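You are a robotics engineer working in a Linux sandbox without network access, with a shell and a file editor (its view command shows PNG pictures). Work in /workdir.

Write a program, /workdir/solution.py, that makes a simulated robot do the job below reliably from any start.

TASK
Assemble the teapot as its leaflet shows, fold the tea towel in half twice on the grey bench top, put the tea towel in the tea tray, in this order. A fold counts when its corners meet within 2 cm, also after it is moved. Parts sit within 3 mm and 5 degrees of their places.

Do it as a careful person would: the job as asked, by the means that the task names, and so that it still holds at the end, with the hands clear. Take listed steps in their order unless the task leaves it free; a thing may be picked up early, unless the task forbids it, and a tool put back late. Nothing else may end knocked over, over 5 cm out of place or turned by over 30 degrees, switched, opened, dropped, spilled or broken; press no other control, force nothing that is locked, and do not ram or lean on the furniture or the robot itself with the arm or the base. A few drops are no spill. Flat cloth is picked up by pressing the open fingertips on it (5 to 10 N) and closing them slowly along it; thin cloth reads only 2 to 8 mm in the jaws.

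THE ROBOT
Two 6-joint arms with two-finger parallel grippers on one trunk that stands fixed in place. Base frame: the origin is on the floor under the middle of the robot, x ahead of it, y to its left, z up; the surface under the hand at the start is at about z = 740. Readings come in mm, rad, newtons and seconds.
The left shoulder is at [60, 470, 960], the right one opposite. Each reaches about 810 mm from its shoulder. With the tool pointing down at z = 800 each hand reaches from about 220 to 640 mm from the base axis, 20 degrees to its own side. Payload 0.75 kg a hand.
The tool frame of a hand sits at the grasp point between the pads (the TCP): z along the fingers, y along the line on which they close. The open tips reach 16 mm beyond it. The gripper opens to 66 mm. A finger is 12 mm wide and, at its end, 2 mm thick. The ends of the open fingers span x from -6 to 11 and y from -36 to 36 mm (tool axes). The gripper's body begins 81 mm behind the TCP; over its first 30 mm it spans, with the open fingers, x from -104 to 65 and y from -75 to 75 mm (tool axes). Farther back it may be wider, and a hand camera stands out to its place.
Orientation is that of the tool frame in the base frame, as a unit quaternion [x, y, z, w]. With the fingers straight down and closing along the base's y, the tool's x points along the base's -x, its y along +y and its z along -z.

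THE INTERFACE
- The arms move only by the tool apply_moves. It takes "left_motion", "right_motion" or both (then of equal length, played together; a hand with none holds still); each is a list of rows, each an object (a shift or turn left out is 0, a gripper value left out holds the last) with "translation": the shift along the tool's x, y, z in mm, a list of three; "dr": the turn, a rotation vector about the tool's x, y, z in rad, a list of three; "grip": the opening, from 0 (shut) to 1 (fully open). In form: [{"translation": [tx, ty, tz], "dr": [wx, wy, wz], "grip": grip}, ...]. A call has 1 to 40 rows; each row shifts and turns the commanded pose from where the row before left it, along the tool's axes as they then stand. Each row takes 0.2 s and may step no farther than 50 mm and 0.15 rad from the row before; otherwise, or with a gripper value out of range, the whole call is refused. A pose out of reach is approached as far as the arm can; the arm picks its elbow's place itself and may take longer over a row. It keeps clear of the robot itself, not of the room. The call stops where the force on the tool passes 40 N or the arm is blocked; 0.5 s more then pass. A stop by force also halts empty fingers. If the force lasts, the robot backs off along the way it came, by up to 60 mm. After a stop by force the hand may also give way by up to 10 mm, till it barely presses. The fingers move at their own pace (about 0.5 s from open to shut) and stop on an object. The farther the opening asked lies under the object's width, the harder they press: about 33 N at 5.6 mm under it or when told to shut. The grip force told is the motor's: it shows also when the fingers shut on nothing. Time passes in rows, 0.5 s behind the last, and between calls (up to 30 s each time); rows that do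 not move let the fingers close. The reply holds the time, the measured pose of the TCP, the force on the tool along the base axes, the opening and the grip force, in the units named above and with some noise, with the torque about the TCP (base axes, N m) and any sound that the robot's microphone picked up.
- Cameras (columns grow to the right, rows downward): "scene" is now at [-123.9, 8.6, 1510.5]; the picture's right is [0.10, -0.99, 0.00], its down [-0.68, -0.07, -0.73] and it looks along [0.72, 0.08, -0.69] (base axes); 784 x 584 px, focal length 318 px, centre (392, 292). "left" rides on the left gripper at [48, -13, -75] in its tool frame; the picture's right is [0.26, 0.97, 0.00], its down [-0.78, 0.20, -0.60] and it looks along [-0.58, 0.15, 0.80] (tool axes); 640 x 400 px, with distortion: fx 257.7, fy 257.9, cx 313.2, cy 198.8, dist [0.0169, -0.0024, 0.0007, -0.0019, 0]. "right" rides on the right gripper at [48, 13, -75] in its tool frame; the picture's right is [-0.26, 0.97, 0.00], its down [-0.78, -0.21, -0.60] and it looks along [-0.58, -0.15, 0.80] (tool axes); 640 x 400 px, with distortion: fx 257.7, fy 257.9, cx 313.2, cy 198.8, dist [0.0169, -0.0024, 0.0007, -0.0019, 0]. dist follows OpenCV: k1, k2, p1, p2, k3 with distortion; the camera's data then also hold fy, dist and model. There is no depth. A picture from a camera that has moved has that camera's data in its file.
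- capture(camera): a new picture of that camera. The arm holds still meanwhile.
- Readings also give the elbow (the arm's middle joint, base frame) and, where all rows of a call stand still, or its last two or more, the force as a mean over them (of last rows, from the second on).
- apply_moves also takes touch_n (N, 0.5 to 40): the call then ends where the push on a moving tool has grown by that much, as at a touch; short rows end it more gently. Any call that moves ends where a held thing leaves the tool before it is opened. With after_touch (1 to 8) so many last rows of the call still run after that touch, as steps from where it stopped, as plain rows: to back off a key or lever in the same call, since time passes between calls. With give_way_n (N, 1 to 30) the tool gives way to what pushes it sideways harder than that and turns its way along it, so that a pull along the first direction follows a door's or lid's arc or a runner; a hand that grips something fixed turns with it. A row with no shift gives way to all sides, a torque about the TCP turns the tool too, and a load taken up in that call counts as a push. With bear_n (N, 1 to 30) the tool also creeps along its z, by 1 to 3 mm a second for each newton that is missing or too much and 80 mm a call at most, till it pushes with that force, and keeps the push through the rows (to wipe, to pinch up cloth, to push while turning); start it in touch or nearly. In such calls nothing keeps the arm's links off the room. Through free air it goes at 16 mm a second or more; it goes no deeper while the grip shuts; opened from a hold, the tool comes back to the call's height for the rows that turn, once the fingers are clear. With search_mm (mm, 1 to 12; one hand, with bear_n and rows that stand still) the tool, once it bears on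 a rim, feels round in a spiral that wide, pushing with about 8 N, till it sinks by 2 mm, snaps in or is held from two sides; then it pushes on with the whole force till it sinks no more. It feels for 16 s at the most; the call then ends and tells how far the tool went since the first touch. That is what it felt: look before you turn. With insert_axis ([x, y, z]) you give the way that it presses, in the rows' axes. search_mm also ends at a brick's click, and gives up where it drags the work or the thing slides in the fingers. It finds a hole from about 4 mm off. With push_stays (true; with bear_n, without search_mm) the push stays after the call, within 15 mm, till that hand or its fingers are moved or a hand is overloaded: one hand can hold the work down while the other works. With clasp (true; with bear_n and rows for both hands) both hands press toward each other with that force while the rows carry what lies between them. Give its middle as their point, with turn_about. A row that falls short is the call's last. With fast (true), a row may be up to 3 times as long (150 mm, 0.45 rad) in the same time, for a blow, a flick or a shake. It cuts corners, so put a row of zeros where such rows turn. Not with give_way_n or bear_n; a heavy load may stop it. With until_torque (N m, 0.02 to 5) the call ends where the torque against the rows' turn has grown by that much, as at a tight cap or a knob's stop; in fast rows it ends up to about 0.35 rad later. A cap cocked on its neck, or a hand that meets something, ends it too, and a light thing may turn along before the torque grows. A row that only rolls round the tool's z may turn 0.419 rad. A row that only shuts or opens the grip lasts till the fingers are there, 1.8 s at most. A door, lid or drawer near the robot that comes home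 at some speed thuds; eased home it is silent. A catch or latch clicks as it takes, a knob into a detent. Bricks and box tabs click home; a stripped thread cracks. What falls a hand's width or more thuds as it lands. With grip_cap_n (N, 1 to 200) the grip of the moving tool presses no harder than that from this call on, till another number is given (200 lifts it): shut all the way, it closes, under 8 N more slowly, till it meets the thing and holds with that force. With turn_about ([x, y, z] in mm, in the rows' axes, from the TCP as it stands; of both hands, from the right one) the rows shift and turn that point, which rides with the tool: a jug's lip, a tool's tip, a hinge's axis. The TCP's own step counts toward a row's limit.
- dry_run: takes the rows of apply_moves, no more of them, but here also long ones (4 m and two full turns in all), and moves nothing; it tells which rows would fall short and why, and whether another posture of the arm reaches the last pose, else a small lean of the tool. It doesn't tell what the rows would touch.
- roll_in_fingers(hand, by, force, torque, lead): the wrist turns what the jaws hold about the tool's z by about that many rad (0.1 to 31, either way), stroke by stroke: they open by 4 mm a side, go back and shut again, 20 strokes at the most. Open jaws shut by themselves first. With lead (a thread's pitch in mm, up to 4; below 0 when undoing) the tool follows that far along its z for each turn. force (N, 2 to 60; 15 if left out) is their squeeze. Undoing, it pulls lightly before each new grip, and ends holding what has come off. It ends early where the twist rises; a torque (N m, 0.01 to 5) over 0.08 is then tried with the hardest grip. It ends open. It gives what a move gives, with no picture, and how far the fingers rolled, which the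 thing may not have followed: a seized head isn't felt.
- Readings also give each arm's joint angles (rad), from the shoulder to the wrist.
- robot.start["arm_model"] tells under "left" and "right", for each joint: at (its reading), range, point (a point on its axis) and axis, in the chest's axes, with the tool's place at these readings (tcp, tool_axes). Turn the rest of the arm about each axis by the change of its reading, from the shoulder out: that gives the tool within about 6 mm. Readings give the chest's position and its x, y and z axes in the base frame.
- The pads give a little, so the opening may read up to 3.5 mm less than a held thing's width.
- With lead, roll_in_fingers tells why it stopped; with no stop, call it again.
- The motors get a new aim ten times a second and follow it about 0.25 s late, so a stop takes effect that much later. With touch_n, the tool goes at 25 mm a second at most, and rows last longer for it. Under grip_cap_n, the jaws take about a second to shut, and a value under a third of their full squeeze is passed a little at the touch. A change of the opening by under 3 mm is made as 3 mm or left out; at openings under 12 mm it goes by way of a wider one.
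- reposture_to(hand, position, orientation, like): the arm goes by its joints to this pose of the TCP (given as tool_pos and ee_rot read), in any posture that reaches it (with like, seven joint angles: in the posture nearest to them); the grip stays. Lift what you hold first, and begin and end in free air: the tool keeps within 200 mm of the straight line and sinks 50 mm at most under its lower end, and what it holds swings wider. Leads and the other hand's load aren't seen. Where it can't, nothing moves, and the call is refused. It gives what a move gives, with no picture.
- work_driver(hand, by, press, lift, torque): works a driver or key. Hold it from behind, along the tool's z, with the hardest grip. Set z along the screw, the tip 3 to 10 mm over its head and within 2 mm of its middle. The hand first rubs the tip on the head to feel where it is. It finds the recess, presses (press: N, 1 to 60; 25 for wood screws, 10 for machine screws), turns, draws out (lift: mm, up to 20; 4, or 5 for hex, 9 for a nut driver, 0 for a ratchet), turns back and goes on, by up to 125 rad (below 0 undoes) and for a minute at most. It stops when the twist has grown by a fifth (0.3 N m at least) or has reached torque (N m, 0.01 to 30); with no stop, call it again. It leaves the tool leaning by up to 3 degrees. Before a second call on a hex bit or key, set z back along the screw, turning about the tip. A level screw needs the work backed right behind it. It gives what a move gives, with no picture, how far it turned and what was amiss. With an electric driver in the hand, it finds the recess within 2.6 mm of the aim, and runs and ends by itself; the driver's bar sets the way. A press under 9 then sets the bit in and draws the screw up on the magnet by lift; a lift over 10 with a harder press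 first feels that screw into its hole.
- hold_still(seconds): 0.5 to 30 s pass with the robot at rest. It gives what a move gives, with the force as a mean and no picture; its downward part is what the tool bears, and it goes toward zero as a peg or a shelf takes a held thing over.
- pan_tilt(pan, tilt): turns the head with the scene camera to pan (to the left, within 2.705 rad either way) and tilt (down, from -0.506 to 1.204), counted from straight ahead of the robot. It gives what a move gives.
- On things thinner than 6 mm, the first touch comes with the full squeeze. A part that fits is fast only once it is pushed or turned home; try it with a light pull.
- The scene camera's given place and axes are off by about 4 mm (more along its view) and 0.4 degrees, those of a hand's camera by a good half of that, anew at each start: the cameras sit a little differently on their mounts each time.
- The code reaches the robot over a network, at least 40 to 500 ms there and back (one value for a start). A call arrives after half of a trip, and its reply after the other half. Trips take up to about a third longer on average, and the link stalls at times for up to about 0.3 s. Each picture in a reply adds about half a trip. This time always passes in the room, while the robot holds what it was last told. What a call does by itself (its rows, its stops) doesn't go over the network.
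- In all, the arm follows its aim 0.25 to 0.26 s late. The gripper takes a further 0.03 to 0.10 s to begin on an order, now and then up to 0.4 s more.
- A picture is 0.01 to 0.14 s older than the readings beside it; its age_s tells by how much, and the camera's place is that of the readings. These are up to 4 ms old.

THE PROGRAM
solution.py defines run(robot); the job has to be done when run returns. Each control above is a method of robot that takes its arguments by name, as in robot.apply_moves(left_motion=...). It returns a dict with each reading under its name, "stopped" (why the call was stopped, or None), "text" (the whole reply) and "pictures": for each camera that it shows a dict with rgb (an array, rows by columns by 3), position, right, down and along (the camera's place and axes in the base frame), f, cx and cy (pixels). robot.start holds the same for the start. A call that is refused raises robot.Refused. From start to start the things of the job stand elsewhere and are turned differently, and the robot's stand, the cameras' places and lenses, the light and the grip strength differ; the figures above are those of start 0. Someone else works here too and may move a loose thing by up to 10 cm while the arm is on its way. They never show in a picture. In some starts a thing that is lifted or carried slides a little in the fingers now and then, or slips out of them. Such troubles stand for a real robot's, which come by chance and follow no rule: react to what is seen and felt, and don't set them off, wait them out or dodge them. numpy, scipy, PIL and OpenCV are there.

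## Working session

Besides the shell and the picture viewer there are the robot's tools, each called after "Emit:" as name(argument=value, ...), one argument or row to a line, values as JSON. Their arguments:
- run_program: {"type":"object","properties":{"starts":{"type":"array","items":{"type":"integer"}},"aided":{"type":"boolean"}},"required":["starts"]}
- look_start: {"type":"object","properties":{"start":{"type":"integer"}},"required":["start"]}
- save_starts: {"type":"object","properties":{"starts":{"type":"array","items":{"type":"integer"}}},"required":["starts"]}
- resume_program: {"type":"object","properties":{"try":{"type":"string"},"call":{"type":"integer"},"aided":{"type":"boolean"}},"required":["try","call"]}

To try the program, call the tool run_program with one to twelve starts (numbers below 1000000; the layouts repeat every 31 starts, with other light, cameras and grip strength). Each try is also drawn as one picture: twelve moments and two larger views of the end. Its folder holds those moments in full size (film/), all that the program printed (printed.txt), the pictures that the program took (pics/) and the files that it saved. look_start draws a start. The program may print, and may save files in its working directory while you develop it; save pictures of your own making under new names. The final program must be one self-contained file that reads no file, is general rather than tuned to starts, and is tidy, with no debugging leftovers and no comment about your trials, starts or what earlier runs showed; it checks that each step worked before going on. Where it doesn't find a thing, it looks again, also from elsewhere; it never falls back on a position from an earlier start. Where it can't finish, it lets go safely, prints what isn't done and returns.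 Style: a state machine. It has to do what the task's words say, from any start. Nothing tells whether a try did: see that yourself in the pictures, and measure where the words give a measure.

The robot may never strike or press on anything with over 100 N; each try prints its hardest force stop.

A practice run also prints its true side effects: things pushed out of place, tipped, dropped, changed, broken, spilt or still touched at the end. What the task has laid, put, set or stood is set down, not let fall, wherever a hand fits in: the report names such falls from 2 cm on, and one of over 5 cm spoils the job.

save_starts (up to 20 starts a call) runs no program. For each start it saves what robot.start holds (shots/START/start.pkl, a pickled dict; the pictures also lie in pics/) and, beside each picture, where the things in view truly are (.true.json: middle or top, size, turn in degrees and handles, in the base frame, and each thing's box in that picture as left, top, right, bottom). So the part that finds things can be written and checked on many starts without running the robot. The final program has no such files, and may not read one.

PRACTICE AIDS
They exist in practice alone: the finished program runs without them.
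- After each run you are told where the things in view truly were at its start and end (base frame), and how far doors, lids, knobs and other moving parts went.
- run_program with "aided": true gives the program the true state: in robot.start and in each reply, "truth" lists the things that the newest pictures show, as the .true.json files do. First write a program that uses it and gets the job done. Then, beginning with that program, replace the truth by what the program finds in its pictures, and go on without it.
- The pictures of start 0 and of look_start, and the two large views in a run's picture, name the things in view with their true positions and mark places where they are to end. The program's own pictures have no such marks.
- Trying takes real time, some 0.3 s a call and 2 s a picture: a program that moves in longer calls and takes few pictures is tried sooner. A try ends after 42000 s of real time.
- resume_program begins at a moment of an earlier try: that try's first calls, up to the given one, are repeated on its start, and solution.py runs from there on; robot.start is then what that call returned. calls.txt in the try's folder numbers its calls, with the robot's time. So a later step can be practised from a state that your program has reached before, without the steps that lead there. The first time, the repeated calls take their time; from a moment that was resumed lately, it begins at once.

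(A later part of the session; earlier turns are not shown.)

View /workdir/pics/m0.png

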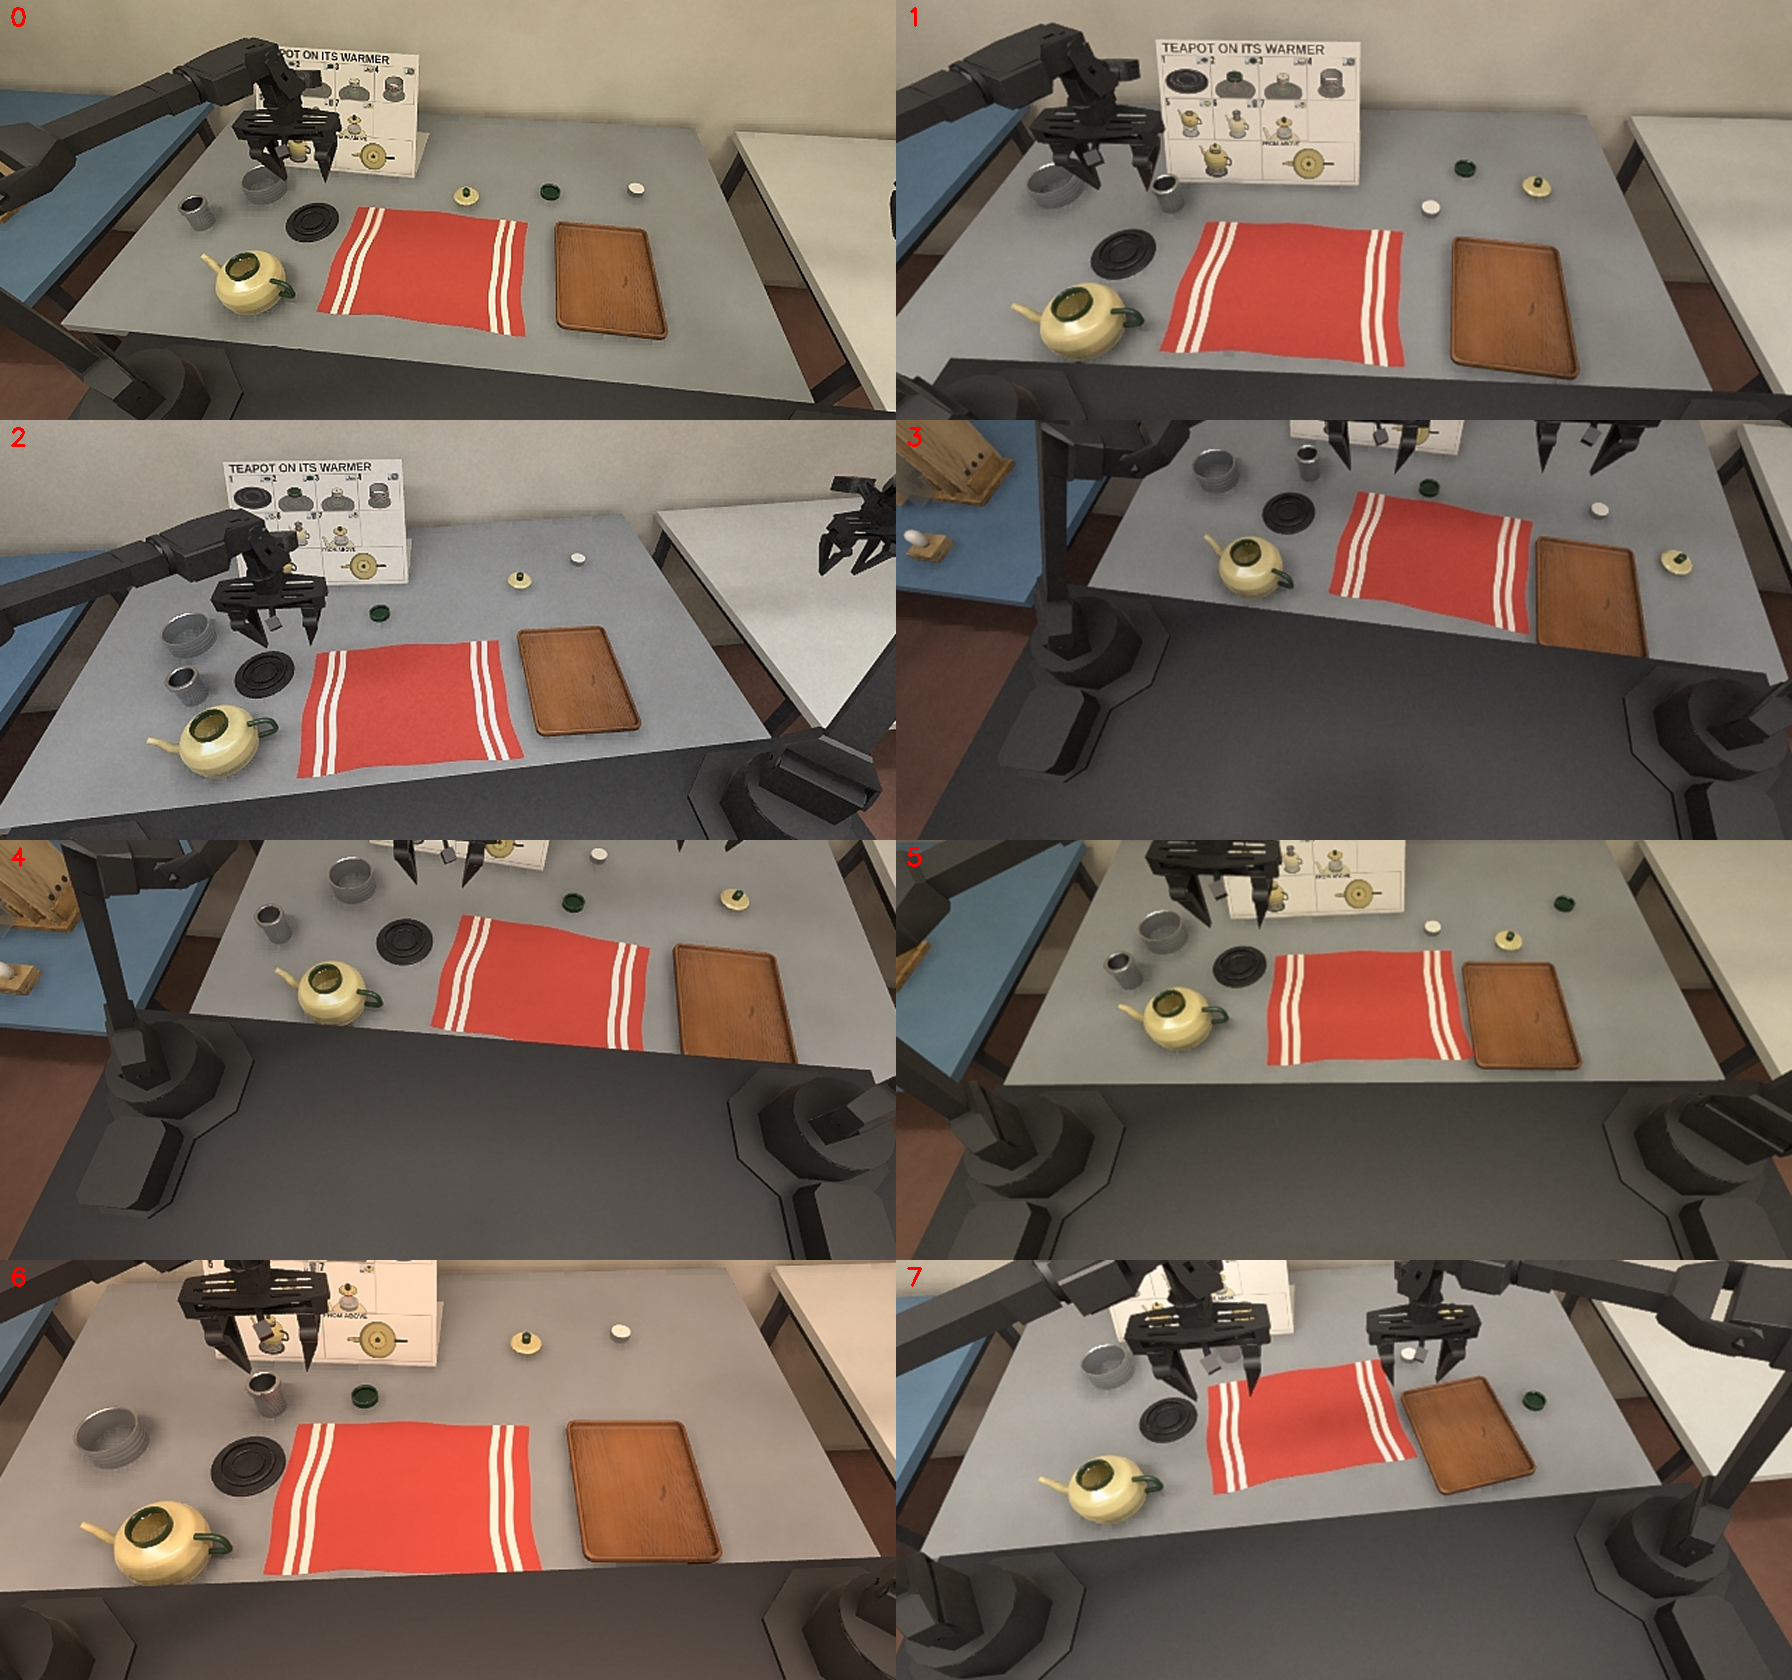

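View /workdir/pics/m3.png

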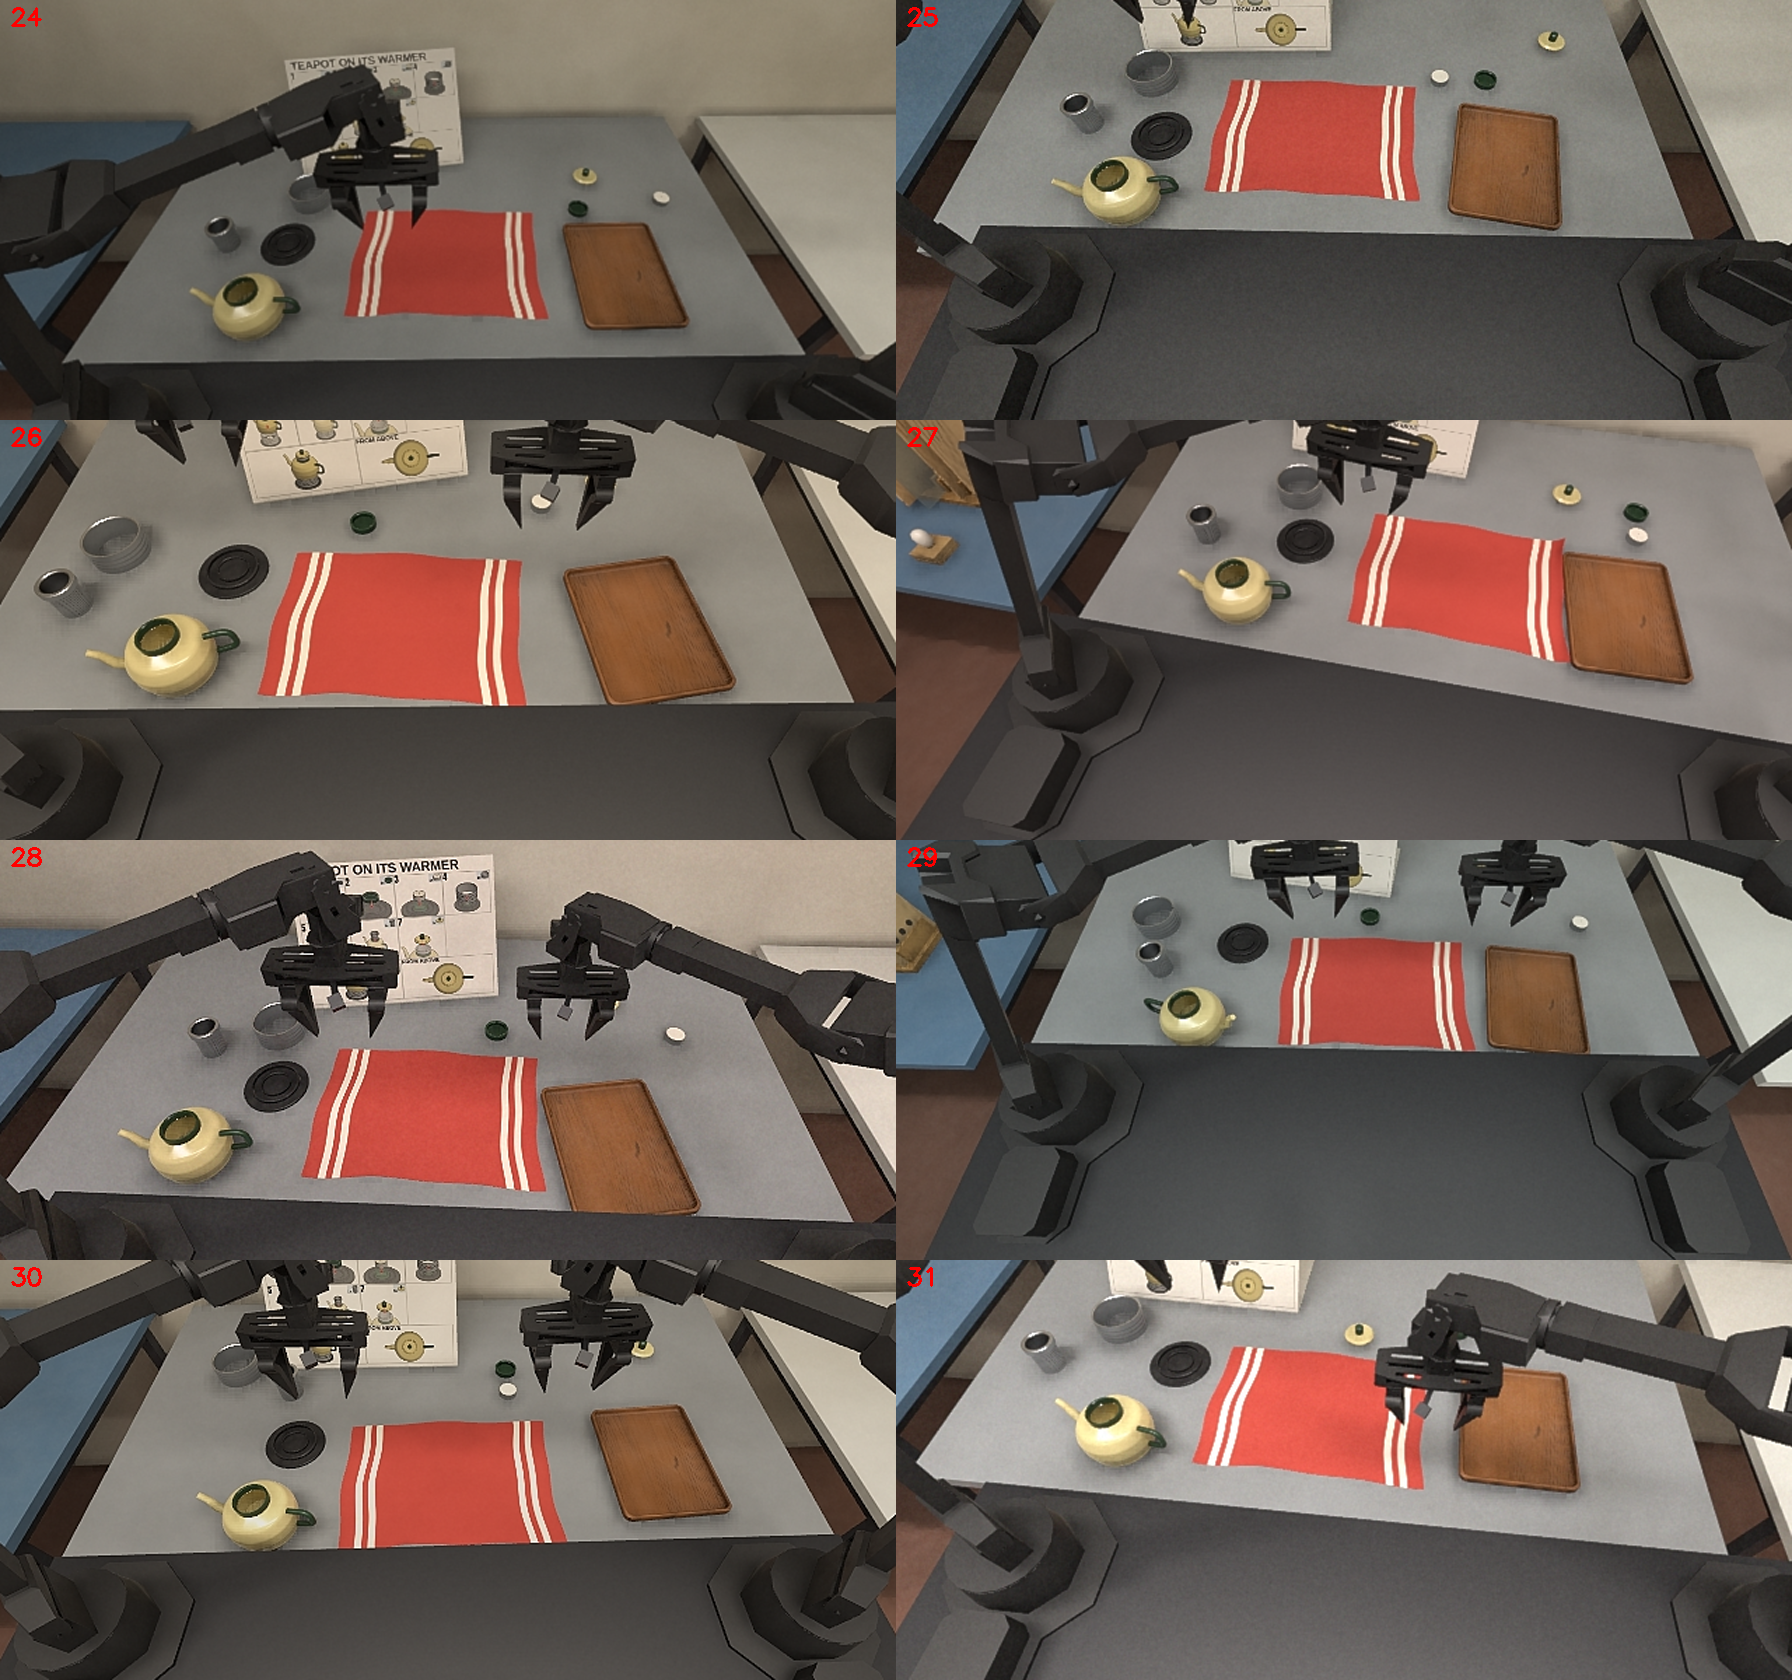

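```bash
cd /workdir; python3 -c "
import pickle,json
for s in range(40):
    d=pickle.load(open(f'shots/{s}/start.pkl','rb'))
    p=d['pictures']
    print(s,d['left_tool_pos'],d['right_tool_pos'],p['scene']['position'],p['scene']['f'],d['head pan, tilt'],p['left']['f'],p['right']['f'],p['left']['cx'],p['left']['cy'], d['chest position'])
for s in (6,10,11,12,25,26,36):
    d=json.load(open(f'shots/{s}/pics/000_scene.true.json'))
    print([t for t in d['things'] if 'leaflet' in t['name'] or 'tea tray' in t['name']])
"
```

```text
0 [376.6, 328.7, 1037.7] [386.0, -626.4, 992.8] [-123.9    8.6 1510.5] 317.9 [0.103, 0.757] 257.7 257.7 313.2 198.8 [0.0, 0.1, 960.1]
1 [345.2, 349.0, 1039.4] [387.1, -627.7, 1043.2] [-124.7    3.5 1508.5] 355.5 [0.042, 0.78] 257.7 257.7 313.2 198.8 [0.1, 0.0, 960.1]
2 [360.0, 210.6, 983.4] [414.4, -767.8, 981.0] [-125.2   -9.7 1508.5] 319.4 [-0.119, 0.78] 257.7 257.7 313.2 198.8 [-0.0, -0.0, 960.1]
3 [346.4, 61.8, 1036.5] [357.6, -213.8, 1058.3] [-142.3    9.1 1486.7] 304.9 [0.14, 1.075] 257.7 257.7 313.2 198.8 [-0.0, 0.1, 960.2]
4 [341.8, 86.6, 1020.8] [424.1, -288.7, 1042.0] [-143.1    5.6 1485.5] 318.1 [0.087, 1.093] 257.7 257.7 313.2 198.8 [-0.0, 0.0, 960.0]
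5 [309.1, 171.2, 1077.1] [331.8, -712.1, 1062.9] [-1.364e+02 -1.000e-01  1.492e+03] 310.5 [-0.002, 0.997] 257.7 257.7 313.2 198.8 [-0.0, -0.0, 960.2]
6 [368.3, 195.8, 1032.4] [348.7, -688.2, 989.6] [-131.4   -3.3 1498.2] 405.9 [-0.044, 0.911] 257.7 257.7 313.2 198.8 [0.1, -0.2, 960.0]
7 [261.2, 123.4, 1069.3] [323.6, -139.4, 996.9] [-135.3   -7.5 1493.8] 316.6 [-0.103, 0.97] 257.7 257.7 313.2 198.8 [-0.1, -0.0, 960.1]
8 [312.9, 164.4, 1048.5] [327.6, -129.9, 1052.1] [-1.2840e+02  6.0000e-01  1.5024e+03] 338.8 [0.007, 0.857] 257.7 257.7 313.2 198.8 [-0.0, 0.0, 959.9]
9 [335.3, 107.0, 1007.7] [449.1, -269.5, 990.3] [-129.2    7.5 1501.7] 341.1 [0.096, 0.866] 257.7 257.7 313.2 198.8 [-0.2, -0.2, 960.1]
10 [372.5, 187.8, 1011.0] [364.5, -202.1, 1044.7] [-124.8    2.4 1508.2] 319.6 [0.028, 0.784] 257.7 257.7 313.2 198.8 [0.2, 0.0, 960.0]
11 [390.4, 447.0, 1003.3] [288.0, -16.6, 1050.5] [-131.9   12.5 1498.9] 341.1 [0.166, 0.902] 257.7 257.7 313.2 198.8 [-0.1, -0.1, 959.8]
12 [409.2, 229.5, 1008.5] [387.2, -151.1, 968.9] [-133.2   -1.9 1495.9] 330.4 [-0.026, 0.942] 257.7 257.7 313.2 198.8 [-0.2, -0.1, 959.9]
13 [345.2, 235.3, 996.5] [280.6, -62.5, 1042.4] [-133.5   -4.6 1495.6] 372.3 [-0.063, 0.946] 257.7 257.7 313.2 198.8 [0.1, 0.0, 960.1]
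14 [274.6, 88.7, 1056.5] [319.4, -149.8, 1041.9] [-124.3    7.1 1509.7] 343.6 [0.086, 0.768] 257.7 257.7 313.2 198.8 [0.1, -0.1, 960.1]
15 [350.4, 228.1, 1075.5] [270.7, -98.8, 1070.1] [-136.1   -3.2 1492.4] 360.6 [-0.045, 0.99] 257.7 257.7 313.2 198.8 [0.0, 0.0, 960.1]
16 [337.4, 100.2, 1001.7] [309.2, -170.4, 1063.3] [-1.2490e+02  1.0000e+00  1.5081e+03] 301.8 [0.012, 0.787] 257.7 257.7 313.2 198.8 [0.1, -0.0, 960.0]
17 [322.5, 143.4, 1051.7] [427.7, -756.7, 1008.3] [-127.9   -4.6 1503.4] 348.6 [-0.059, 0.845] 257.7 257.7 313.2 198.8 [-0.0, 0.1, 960.0]
18 [322.8, 143.4, 994.5] [405.4, -775.7, 940.0] [-1.2630e+02  7.0000e-01  1.5057e+03] 400.7 [0.009, 0.817] 257.7 257.7 313.2 198.8 [-0.1, 0.0, 960.2]
19 [341.0, 88.4, 1034.2] [370.7, -191.3, 1016.4] [-137.3    5.1 1491.2] 334.0 [0.072, 1.007] 257.7 257.7 313.2 198.8 [-0.0, 0.2, 959.9]
20 [270.1, 104.1, 1057.2] [334.7, -110.0, 988.7] [-134.3    1.6 1494.4] 329.3 [0.023, 0.962] 257.7 257.7 313.2 198.8 [0.1, 0.2, 960.0]
21 [329.9, 256.7, 1072.7] [393.3, -610.9, 992.8] [-127.9    5.7 1503.5] 312.3 [0.073, 0.843] 257.7 257.7 313.2 198.8 [0.1, 0.0, 959.8]
22 [323.6, 140.9, 1052.4] [324.6, -716.4, 989.9] [-129.9    2.4 1500.3] 361.5 [0.03, 0.885] 257.7 257.7 313.2 198.8 [-0.1, 0.1, 960.1]
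23 [326.3, 135.0, 1058.9] [330.6, -121.3, 1013.6] [-1.4050e+02 -2.0000e-01  1.4877e+03] 385.0 [-0.002, 1.059] 257.7 257.7 313.2 198.8 [0.1, 0.1, 960.0]
24 [269.8, 103.5, 1071.5] [336.9, -705.5, 1061.9] [-1.2370e+02 -8.0000e-01  1.5101e+03] 307.6 [-0.01, 0.763] 257.7 257.7 313.2 198.8 [-0.2, -0.0, 959.9]
25 [409.2, 294.7, 1052.2] [365.6, -666.1, 1035.5] [-137.9    1.7 1490.4] 333.8 [0.024, 1.019] 257.7 257.7 313.2 198.8 [-0.1, -0.1, 960.1]
26 [448.0, 331.0, 1027.0] [337.0, -103.4, 1020.7] [-1.3330e+02 -1.1000e+00  1.4957e+03] 394.2 [-0.016, 0.946] 257.7 257.7 313.2 198.8 [-0.1, -0.1, 960.0]
27 [335.4, 109.5, 1033.7] [303.8, -736.5, 959.8] [-137.   14. 1493.] 339.7 [0.197, 0.983] 257.7 257.7 313.2 198.8 [0.2, -0.1, 959.9]
28 [307.3, 174.7, 1057.7] [398.6, -119.7, 967.3] [-125.3    2.9 1506.6] 361.6 [0.035, 0.801] 257.7 257.7 313.2 198.8 [-0.1, -0.1, 960.0]
29 [341.2, 86.9, 1013.8] [357.2, -214.9, 984.8] [-1.4050e+02  1.3000e+00  1.4877e+03] 293.3 [0.019, 1.058] 257.7 257.7 313.2 198.8 [0.1, -0.1, 960.1]
30 [314.0, 163.3, 1042.0] [310.6, -168.1, 1055.6] [-132.    -2.1 1497.5] 331.5 [-0.03, 0.922] 257.7 257.7 313.2 198.8 [-0.2, 0.0, 960.0]
31 [392.8, 289.8, 1060.6] [283.6, -45.0, 947.7] [-135.8    8.2 1493.2] 363.7 [0.115, 0.979] 257.7 257.7 313.2 198.8 [-0.1, 0.1, 960.0]
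32 [342.8, 239.3, 1074.9] [385.3, -626.9, 971.1] [-132.9    6.9 1496.6] 363.5 [0.093, 0.932] 257.7 257.7 313.2 198.8 [-0.1, -0.1, 960.3]
33 [355.7, 218.6, 1044.3] [338.1, -703.1, 1021.6] [-1.2850e+02  7.0000e-01  1.5022e+03] 314.0 [0.009, 0.859] 257.7 257.7 313.2 198.8 [-0.0, -0.0, 959.8]
34 [283.8, 49.1, 1057.4] [385.1, -283.6, 1052.2] [-134.8    4.4 1494. ] 323.5 [0.061, 0.969] 257.7 257.7 313.2 198.8 [-0.0, 0.1, 960.1]
35 [286.6, 31.1, 1072.0] [370.3, -250.2, 1002.1] [-126.2    7.9 1506.4] 295.7 [0.098, 0.808] 257.7 257.7 313.2 198.8 [0.0, 0.0, 960.3]
36 [371.8, 188.0, 1007.4] [331.6, -711.9, 1061.6] [-1.293e+02  1.500e+00  1.501e+03] 367.1 [0.019, 0.874] 257.7 257.7 313.2 198.8 [-0.0, -0.2, 960.0]
37 [415.9, 288.9, 1053.9] [349.2, -688.6, 1014.4] [-135.    -5.3 1493.9] 292.3 [-0.073, 0.97] 257.7 257.7 313.2 198.8 [-0.1, 0.1, 960.1]
38 [363.4, 204.5, 1022.8] [347.2, -690.9, 989.9] [-127.3   -3.1 1504.1] 393.9 [-0.04, 0.834] 257.7 257.7 313.2 198.8 [0.0, 0.0, 960.1]
39 [311.1, 167.8, 1041.8] [366.3, -198.4, 1012.0] [-143.1    2.1 1485.4] 304.2 [0.033, 1.096] 257.7 257.7 313.2 198.8 [0.1, 0.2, 959.9]
[{'name': 'teapot leaflet', 'centre': [756.0, 219.0, 873.0], 'size': [420.0, 193.0, 265.0], 'yaw': -95.0, 'tilt': 0, 'foot_top_z': [740.0, 1005.0], 'box': [204, 108, 377, 236]}]
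[{'name': 'tea tray', 'centre': [322.0, -326.0, 749.0], 'size': [200.0, 260.0, 18.0], 'yaw': -90.0, 'tilt': 0, 'foot_top_z': [740.0, 758.0], 'box': [475, 336, 575, 419]}, {'name': 'teapot leaflet', 'centre': [786.0, 200.0, 873.0], 'size': [420.0, 193.0, 265.0], 'yaw': -85.0, 'tilt': 0, 'foot_top_z': [740.0, 1005.0], 'box': [270, 189, 403, 284]}]
[{'name': 'tea tray', 'centre': [335.0, -148.0, 749.0], 'size': [200.0, 260.0, 18.0], 'yaw': -92.0, 'tilt': 0, 'foot_top_z': [740.0, 758.0], 'box': [442, 293, 532, 392]}, {'name': 'teapot leaflet', 'centre': [779.0, 401.0, 873.0], 'size': [420.0, 193.0, 265.0], 'yaw': -81.0, 'tilt': 0, 'foot_top_z': [740.0, 1005.0], 'box': [247, 125, 389, 227]}]
[{'name': 'tea tray', 'centre': [375.0, -272.0, 749.0], 'size': [200.0, 260.0, 18.0], 'yaw': -87.0, 'tilt': 0, 'foot_top_z': [740.0, 758.0], 'box': [440, 262, 534, 346]}, {'name': 'teapot leaflet', 'centre': [772.0, 332.0, 873.0], 'size': [420.0, 193.0, 265.0], 'yaw': -97.0, 'tilt': 0, 'foot_top_z': [740.0, 1005.0], 'box': [200, 123, 352, 234]}]
[{'name': 'teapot leaflet', 'centre': [766.0, 300.0, 873.0], 'size': [420.0, 193.0, 265.0], 'yaw': -88.0, 'tilt': 0, 'foot_top_z': [740.0, 1005.0], 'box': [222, 85, 372, 197]}]
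[{'name': 'tea tray', 'centre': [354.0, -288.0, 749.0], 'size': [200.0, 260.0, 18.0], 'yaw': -81.0, 'tilt': 0, 'foot_top_z': [740.0, 758.0], 'box': [462, 257, 586, 363]}, {'name': 'teapot leaflet', 'centre': [779.0, 213.0, 873.0], 'size': [420.0, 193.0, 265.0], 'yaw': -79.0, 'tilt': 0, 'foot_top_z': [740.0, 1005.0], 'box': [211, 78, 394, 220]}]
[{'name': 'teapot leaflet', 'centre': [761.0, 112.0, 873.0], 'size': [420.0, 193.0, 265.0], 'yaw': -87.0, 'tilt': 0, 'foot_top_z': [740.0, 1005.0], 'box': [280, 141, 435, 253]}]
```

```bash
mkdir -p /workdir/dev; cd /workdir; cat > dev/lib0.py <<'E'
import numpy as np, pickle, time
from scipy.spatial.transform import Rotation as Rot
DOWN=np.array([[-1.,0,0],[0,1,0],[0,0,-1]])
def Rz(a): return Rot.from_rotvec([0,0,a]).as_matrix()
def Ry(a): return Rot.from_rotvec([0,a,0]).as_matrix()
def ori(yaw,tilt=0,roll=0):
    return Rz(np.radians(yaw))@Ry(-np.radians(tilt))@DOWN@Rz(np.radians(roll))
class Arm:
    def __init__(s,robot,side):
        s.r=robot; s.side=side; s.last=robot.start
        s.p,s.R=s.pose()
    def pose(s):
        return np.array(s.last[s.side+'_tool_pos']),Rot.from_quat(s.last[s.side+'_ee_rot']).as_matrix()
    def rows(s,p,R,step=40,grip=None,hold=0):
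        rv=Rot.from_matrix(s.R.T@R).as_rotvec()
        n=int(max(1,np.ceil(np.linalg.norm(p-s.p)/step),np.ceil(np.linalg.norm(rv)/0.13)))
        rows=[];Rc=s.R
        for i in range(n):
            row={'translation':list(map(float,Rc.T@(p-s.p)/n)),'dr':list(map(float,rv/n))}
            if grip is not None: row['grip']=grip
            rows.append(row);Rc=Rc@Rot.from_rotvec(rv/n).as_matrix()
        return rows+[{}]*hold
    def go(s,p,R=None,step=40,grip=None,hold=0,**k):
        p=np.array(p,float);R=s.R if R is None else R
        t=time.time()
        s.last=s.r.apply_moves(**{s.side+'_motion':s.rows(p,R,step,grip,hold)},**k)
        s.p,s.R=p,R
        q,Q=s.pose()
        print(s.side,'t',s.last['t'],'cmd',p.round(1),'err',(q-p).round(1),np.degrees(Rot.from_matrix(Q@R.T).as_rotvec()).round(2),'F',s.last[s.side+'_ft_force'],'w',s.last[s.side+'_gripper_width'],s.last['stopped'],list(s.last.get('pictures',{})),round(time.time()-t,2))
        return s.last
E
cat dev/lib0.py > solution.py; cat >> solution.py <<'E'
def run(robot):
    print([a for a in dir(robot) if not a.startswith('_')])
    print(robot.start.get('truth'))
    L=Arm(robot,'left');R=Arm(robot,'right')
    log=[]
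    def cap(c):
        t=time.time();r=robot.capture(camera=c);log.append(r);print('cap',time.time()-t);return r
    r=L.go([400,300,1000],ori(0,30));print(r['text']);print(r.keys())
    r=cap('left');print(r['text']);print(r.get('truth'))
    L.go(L.p);L.go(L.p);L.go(L.p)
    L.go([560,330,960],ori(0,35));cap('left');cap('scene')
    L.go([650,400,960],ori(0,35));cap('left')
    L.go([650,260,960],ori(0,35));cap('left')
    L.go([630,400,890],ori(0,35));cap('left')
    L.go([630,260,890],ori(0,35));cap('left')
    L.go([440,484,900],ori(0,0));cap('left')
    L.go([440,484,800],ori(0,0));cap('left')
    L.go([440,484,920],ori(0,0))
    L.go([276,475,920],ori(0,0));cap('left')
    L.go([276,475,870],ori(0,0));cap('left')
    L.go([570,430,870],ori(0,0));cap('left')
    L.go([570,430,835],ori(0,0));cap('left')
    L.go([570,430,870],ori(0,0))
    L.go([598,688,870],ori(20,0));cap('left')
    L.go([598,688,820],ori(20,0));cap('left');cap('scene')
    R.go([651,-344,820],ori(10,15));cap('right')
    R.go([704,-196,800],ori(20,35));cap('right')
    R.go([575,-112,800],ori(30,20));cap('right');cap('scene')
    print(robot.dry_run(right_motion=[{'translation':[-200,0,0]}])['text'])
    pickle.dump(log,open('log.pkl','wb'))
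E
```

```text
(no output)
```

Emit:
run_program(
  starts=[1],
  aided=true,
)

```text
start 1: the program ran to its end; ended at 37 s after 43 calls; force stops 0; side effects: none; picture: runs/004_start1/film.png
truly, at the start (base frame, mm): teapot warmer base middle [440.0, 484.0, 746.0], turned 91.0 degrees; candle dish middle [704.0, -196.0, 746.0], turned 91.0 degrees; tealight middle [575.0, -112.0, 748.0], turned -114.0 degrees; warmer ring middle [598.0, 688.0, 762.0], turned -119.0 degrees; enamel teapot middle [276.0, 475.0, 786.0], turned -88.0 degrees; tea strainer middle [570.0, 430.0, 773.0], turned 113.0 degrees; teapot lid middle [651.0, -344.0, 756.0], turned 175.0 degrees; tea towel middle [385.0, 151.0, 741.0], its own corners [[236.0, -54.0, 742.0], [518.0, -56.0, 741.0], [527.0, 347.0, 741.0], [245.0, 349.0, 744.0]], 100% lying open; grey bench top top [550.0, 150.0, 740.0], turned -90.0 degrees; tray top [362.0, -237.0, 746.0], turned -95.0 degrees
truly, at the end (base frame, mm): teapot warmer base middle [440.0, 484.0, 746.0], turned 91.0 degrees; candle dish middle [704.0, -196.0, 746.0], turned 91.0 degrees; tealight middle [562.0, -112.0, 748.0], turned -110.0 degrees; warmer ring middle [598.0, 688.0, 762.0], turned -119.0 degrees; enamel teapot middle [276.0, 475.0, 786.0], turned -88.0 degrees; tea strainer middle [570.0, 430.0, 773.0], turned 113.0 degrees; teapot lid middle [651.0, -344.0, 756.0], turned 175.0 degrees; tea towel middle [385.0, 151.0, 741.0], its own corners [[236.0, -54.0, 742.0], [518.0, -56.0, 741.0], [527.0, 347.0, 741.0], [245.0, 349.0, 744.0]], 100% lying open; grey bench top top [550.0, 150.0, 740.0], turned -90.0 degrees; tray top [362.0, -237.0, 746.0], turned -95.0 degrees; tea tray middle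 [362.0, -237.0, 749.0], turned -95.0 degrees; teapot leaflet middle [736.0, 253.0, 873.0], turned -89.0 degrees
047708988189697
left t 7.8 cmd [650. 400. 960.] err [-3.   1.9 -1.5] [0.04 0.45 0.25] F [-4.8, 0.5, -0.5] w 66.1 None [] 0.75
cap 0.5960812568664551
left t 9.5 cmd [650. 260. 960.] err [-3.2 -2.6 -0.1] [ 0.14  0.34 -0.44] F [-5.1, 1.6, -0.9] w 66.1 None [] 0.82
cap 0.508368730545044
left t 11.4 cmd [630. 400. 890.] err [  0.6   2.7 -13.4] [0.26 1.65 0.32] F [4.9, -0.9, -0.5] w 66.1 None [] 0.88
cap 0.5125808715820312
left t 13.1 cmd [630. 260. 890.] err [-2.4 -0.8 -0.7] [ 0.1   0.34 -0.33] F [-3.9, 1.8, 0.6] w 66.1 None [] 0.87
cap 0.6056344509124756
left t 15.6 cmd [440. 484. 900.] err [ 2.9 -1.5 -2.8] [-0.34  0.46  0.23] F [3.2, 0.5, -1.4] w 66.1 None [] 1.24
cap 0.5849254131317139
left t 17.1 cmd [440. 484. 800.] err [ 2.9 -2.   5.7] [-0.34 -0.23  0.11] F [1.6, 0.5, 1.3] w 66.1 None [] 0.73
cap 0.6542661190032959
left t 18.5 cmd [440. 484. 920.] err [-2.6 -2.3 -9.5] [-0.46  1.26 -0.11] F [0.0, 0.0, -2.0] w 66.1 None [] 0.7
left t 20.2 cmd [276. 475. 920.] err [4.3 0.9 0.5] [-0.46 -0.23  0.11] F [2.8, -0.2, -0.5] w 66.1 None [] 0.92
cap 0.5596089363098145
left t 21.5 cmd [276. 475. 870.] err [2.9 0.6 4.4] [-0.46 -0.46  0.11] F [0.4, 0.2, 1.6] w 66.1 None [] 0.61
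cap 0.5790143013000488
left t 24.0 cmd [570. 430. 870.] err [-1.2  0.7  0. ] [-0.46  0.46  0.11] F [-4.3, 1.2, 0.5] w 66.1 None [] 1.25
cap 0.6874344348907471
left t 25.1 cmd [570. 430. 835.] err [3.8 0.1 4.2] [-0.46  0.    0.23] F [-0.1, 0.4, 0.4] w 66.1 None [] 0.52
cap 0.545994758605957
left t 26.2 cmd [570. 430. 870.] err [ -2.1   0.4 -15.5] [-0.34  1.95  0.23] F [-0.6, 0.1, -1.8] w 66.1 None [] 0.53
left t 28.2 cmd [598. 688. 870.] err [ 0.1 -0.5 -2.3] [-0.53  0.37  0.39] F [-6.4, -1.9, -0.4] w 66.1 None [] 1.12
cap 0.5855004787445068
left t 29.5 cmd [598. 688. 820.] err [ 2.3 -0.2  3.3] [-0.45 -0.08  0.39] F [0.6, 0.4, 0.0] w 66.1 None [] 0.62
cap 0.5856075286865234
cap 0.6472196578979492
right t 33.1 cmd [ 651. -344.  820.] err [-2.4 -2.2 -2.4] [-0.67  0.41  0.1 ] F [-5.4, -1.0, -0.2] w 66.1 None [] 1.61
cap 0.5038347244262695
right t 34.8 cmd [ 704. -196.  800.] err [-4.2 -2.6 -7.3] [-1.32  0.99  0.06] F [-5.6, -1.6, 1.4] w 66.1 None [] 0.82
cap 0.53761887550354
right t 36.5 cmd [ 575. -112.  800.] err [ -2.   -4.  -22.3] [-1.83  0.78  0.34] F [4.8, 3.4, -2.1] w 66.1 None [] 0.87
cap 0.6365213394165039
cap 0.708040714263916
right hand would fall short: row 1 (row 1: joint 2 at its end (1 is at the shoulder); short by 155.0 mm and 0.0 rad; no clear posture reaches the last pose from here)
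```

```bash
cd /workdir; ls -R runs/004_start1 | head -80; head -c 5000 runs/004_start1/printed.txt | cut -c1-600; head -20 runs/004_start1/calls.txt
```

```text
runs/004_start1:
calls.txt
film
film.png
log.pkl
pics
printed.txt
solution.py

runs/004_start1/film:
00_0s.png
01_6s.png
02_6s.png
03_12s.png
04_17s.png
05_24s.png
06_24s.png
07_30s.png
08_30s.png
09_36s.png
10_37s.png
11_37s.png

runs/004_start1/pics:
000_left.json
000_left.png
000_right.json
000_right.png
000_scene.json
000_scene.png
002_left.json
002_left.png
008_left.json
008_left.png
009_scene.json
009_scene.png
011_left.json
011_left.png
013_left.json
013_left.png
015_left.json
015_left.png
018_left.json
018_left.png
020_left.json
020_left.png
023_left.json
023_left.png
026_left.json
026_left.png
028_left.json
028_left.png
031_left.json
031_left.png
033_left.json
033_left.png
036_left.json
036_left.png
039_left.json
039_left.png
040_scene.json
040_scene.png
042_right.json
042_right.png
044_right.json
044_right.png
047_right.json
047_right.png
048_scene.json
048_scene.png
['Refused', 'start']
[{'name': 'teapot warmer base', 'centre': [440.0, 484.0, 746.0], 'size': [120.0, 120.0, 13.0], 'yaw': 91.0, 'tilt': 0, 'foot_top_z': [740.0, 753.0]}, {'name': 'candle dish', 'centre': [704.0, -196.0, 746.0], 'size': [48.0, 48.0, 13.0], 'yaw': 91.0, 'tilt': 0, 'foot_top_z': [740.0, 753.0]}, {'name': 'tealight', 'centre': [575.0, -112.0, 748.0], 'size': [38.0, 38.0, 16.0], 'yaw': -114.0, 'tilt': 0, 'foot_top_z': [740.0, 756.0]}, {'name': 'warmer ring', 'centre': [598.0, 688.0, 762.0], 'size': [98.0, 98.0, 45.0], 'yaw': -119.0, 'tilt': 0, 'foot_top_z': [740.0, 785.0]}, {'name': 'enamel teapot', '
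left t 1.6 cmd [ 400.  300. 1000.] err [0.1 0.7 3.5] [-0.28  0.09  0.16] F [0.3, -0.7, 1.5] w 66.1 None [] 0.93
t: 1.6
left_tool_pos: [400.1, 300.7, 1003.5]
left_ee_rot: [-0.002, 0.966, -0.002, 0.258]
left_ft_force: [0.3, -0.7, 1.5]
left_moment: [-0.02, 0.07, 0.02]
left_gripper_width: 66.1
left_grip_force: 0.1
left_joint angles: [0.611, -0.171, 0.0, 2.044, -0.382, 0.866, 0.805]
left_elbow: [66.0, 465.8, 1265.8]
right_tool_pos: [387.1, -627.7, 1043.2]
right_ee_rot: [0.001, 1.0, 0.007, -0.012]
right_ft_force: [0.3, -0.6, 0.7]
right_moment: [-0.02, 0.03, -0.01]
right_gripper_width: 66.1
right_grip_force: 0.0
right_joint angles: [-0.45, 0.031, 0.0, 1.588, 0.0, 1.55, -0.449]
right_elbow: [122.0, -500.0, 1258.0]
left joints allow a turn about the tool's z of: [3.84, -2.094]
chest position: [0.1, 0.0, 960.1]
chest axes: [[1.0, 0.0, 0.0], [0.0, 1.0, 0.0], [0.0, 0.0, 1.0]]
head pan, tilt: [0.042, 0.78]
dict_keys(['stopped', 'text', 't', 'left_tool_pos', 'left_ee_rot', 'left_ft_force', 'left_moment', 'left_gripper_width', 'left_grip_force', 'left_joint angles', 'left_elbow', 'right_tool_pos', 'right_ee_rot', 'right_ft_force', 'right_moment', 'right_gripper_width', 'right_grip_force', 'right_joint angles', 'right_elbow', "left joints allow a turn about the tool's z of", 'chest position', 'chest axes', 'head pan, tilt', 'truth', 'pictures'])
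cap 0.632519006729126
taken
[{'name': 'teapot warmer base', 'centre': [440.0, 484.0, 746.0], 'size': [120.0, 120.0, 13.0], 'yaw': 91.0, 'tilt': 0, 'foot_top_z': [740.0, 753.0]}, {'name': 'candle dish', 'centre': [704.0, -196.0, 746.0], 'size': [48.0, 48.0, 13.0], 'yaw': 91.0, 'tilt': 0, 'foot_top_z': [740.0, 753.0]}, {'name': 'tealight', 'centre': [575.0, -112.0, 748.0], 'size': [38.0, 38.0, 16.0], 'yaw': -114.0, 'tilt': 0, 'foot_top_z': [740.0, 756.0]}, {'name': 'warmer ring', 'centre': [598.0, 688.0, 762.0], 'size': [98.0, 98.0, 45.0], 'yaw': -119.0, 'tilt': 0, 'foot_top_z': [740.0, 785.0]}, {'name': 'enamel teapot', '
left t 2.7 cmd [ 400.  300. 1000.] err [0.9 1.2 3.7] [-0.14 -0.13  0.08] F [-0.4, 0.0, 2.2] w 66.1 None [] 0.5
left t 3.6 cmd [ 400.  300. 1000.] err [0.9 1.2 3.7] [-0.14 -0.13  0.08] F [0.6, 0.5, 1.4] w 66.1 None [] 0.46
left t 4.5 cmd [ 400.  300. 1000.] err [0.9 1.2 3.7] [-0.14 -0.13  0.08] F [0.8, -0.1, 0.6] w 66.1 None [] 0.45
left t 6.1 cmd [560. 330. 960.] err [-4.4  0.5 -2.2] [0.33 0.56 0.1 ] F [-3.1, -0.2, 0.0] w 66.1 None [] 0.89
cap 0.6159496307373047
cap 0.
1 1.6 s apply_moves
2 1.8 s capture
3 2.7 s apply_moves
4 3.6 s apply_moves
5 4.5 s apply_moves
6 6.1 s apply_moves
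7 6.3 s capture
8 6.5 s capture
9 7.8 s apply_moves
10 8.0 s capture
11 9.5 s apply_moves
12 9.7 s capture
13 11.4 s apply_moves
14 11.5 s capture
15 13.1 s apply_moves
16 13.2 s capture
17 15.6 s apply_moves
18 15.7 s capture
19 17.1 s apply_moves
20 17.2 s capture
```

View /workdir/runs/004_start1/film.png

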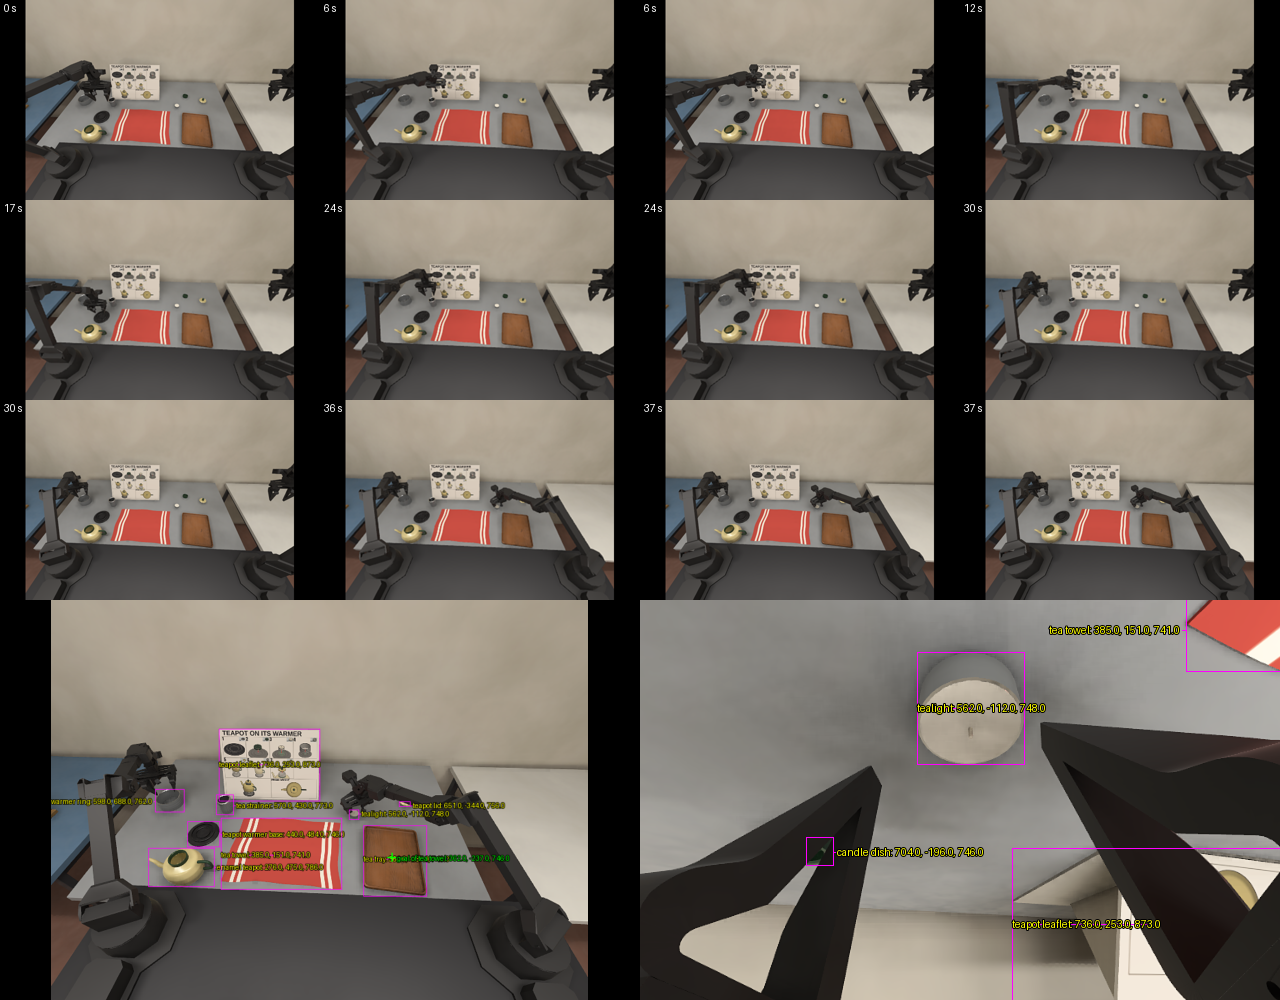

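```bash
cd /workdir; cat > dev/mont.py <<'E'
import sys,cv2,numpy as np,os
# usage: mont.py out cols scale rot files...
out,cols,sc,rot=sys.argv[1],int(sys.argv[2]),float(sys.argv[3]),int(sys.argv[4])
ims=[]
for f in sys.argv[5:]:
    im=cv2.imread(f)
    if rot and 'scene' not in f: im=im[::-1,::-1].copy()
    if im.shape[1]==784: im=im[100:500,72:712].copy()
    im=cv2.resize(im,(int(640*sc),int(400*sc)),interpolation=cv2.INTER_CUBIC if sc>1 else cv2.INTER_AREA)
    cv2.putText(im,os.path.basename(f)[:-4],(5,15),0,0.5,(0,255,255),1)
    ims.append(im)
while len(ims)%cols: ims.append(ims[0]*0)
cv2.imwrite(out,np.vstack([np.hstack(ims[i:i+cols]) for i in range(0,len(ims),cols)]))
E
P=runs/004_start1/pics; python3 dev/mont.py pics/a.png 2 1.4 1 $P/008_left.png $P/011_left.png $P/013_left.png $P/015_left.png $P/018_left.png $P/023_left.png;  python3 dev/mont.py pics/b.png 3 1 1 $P/020_left.png $P/026_left.png $P/028_left.png $P/031_left.png $P/033_left.png $P/036_left.png $P/039_left.png $P/042_right.png $P/044_right.png
```

```text
(no output)
```

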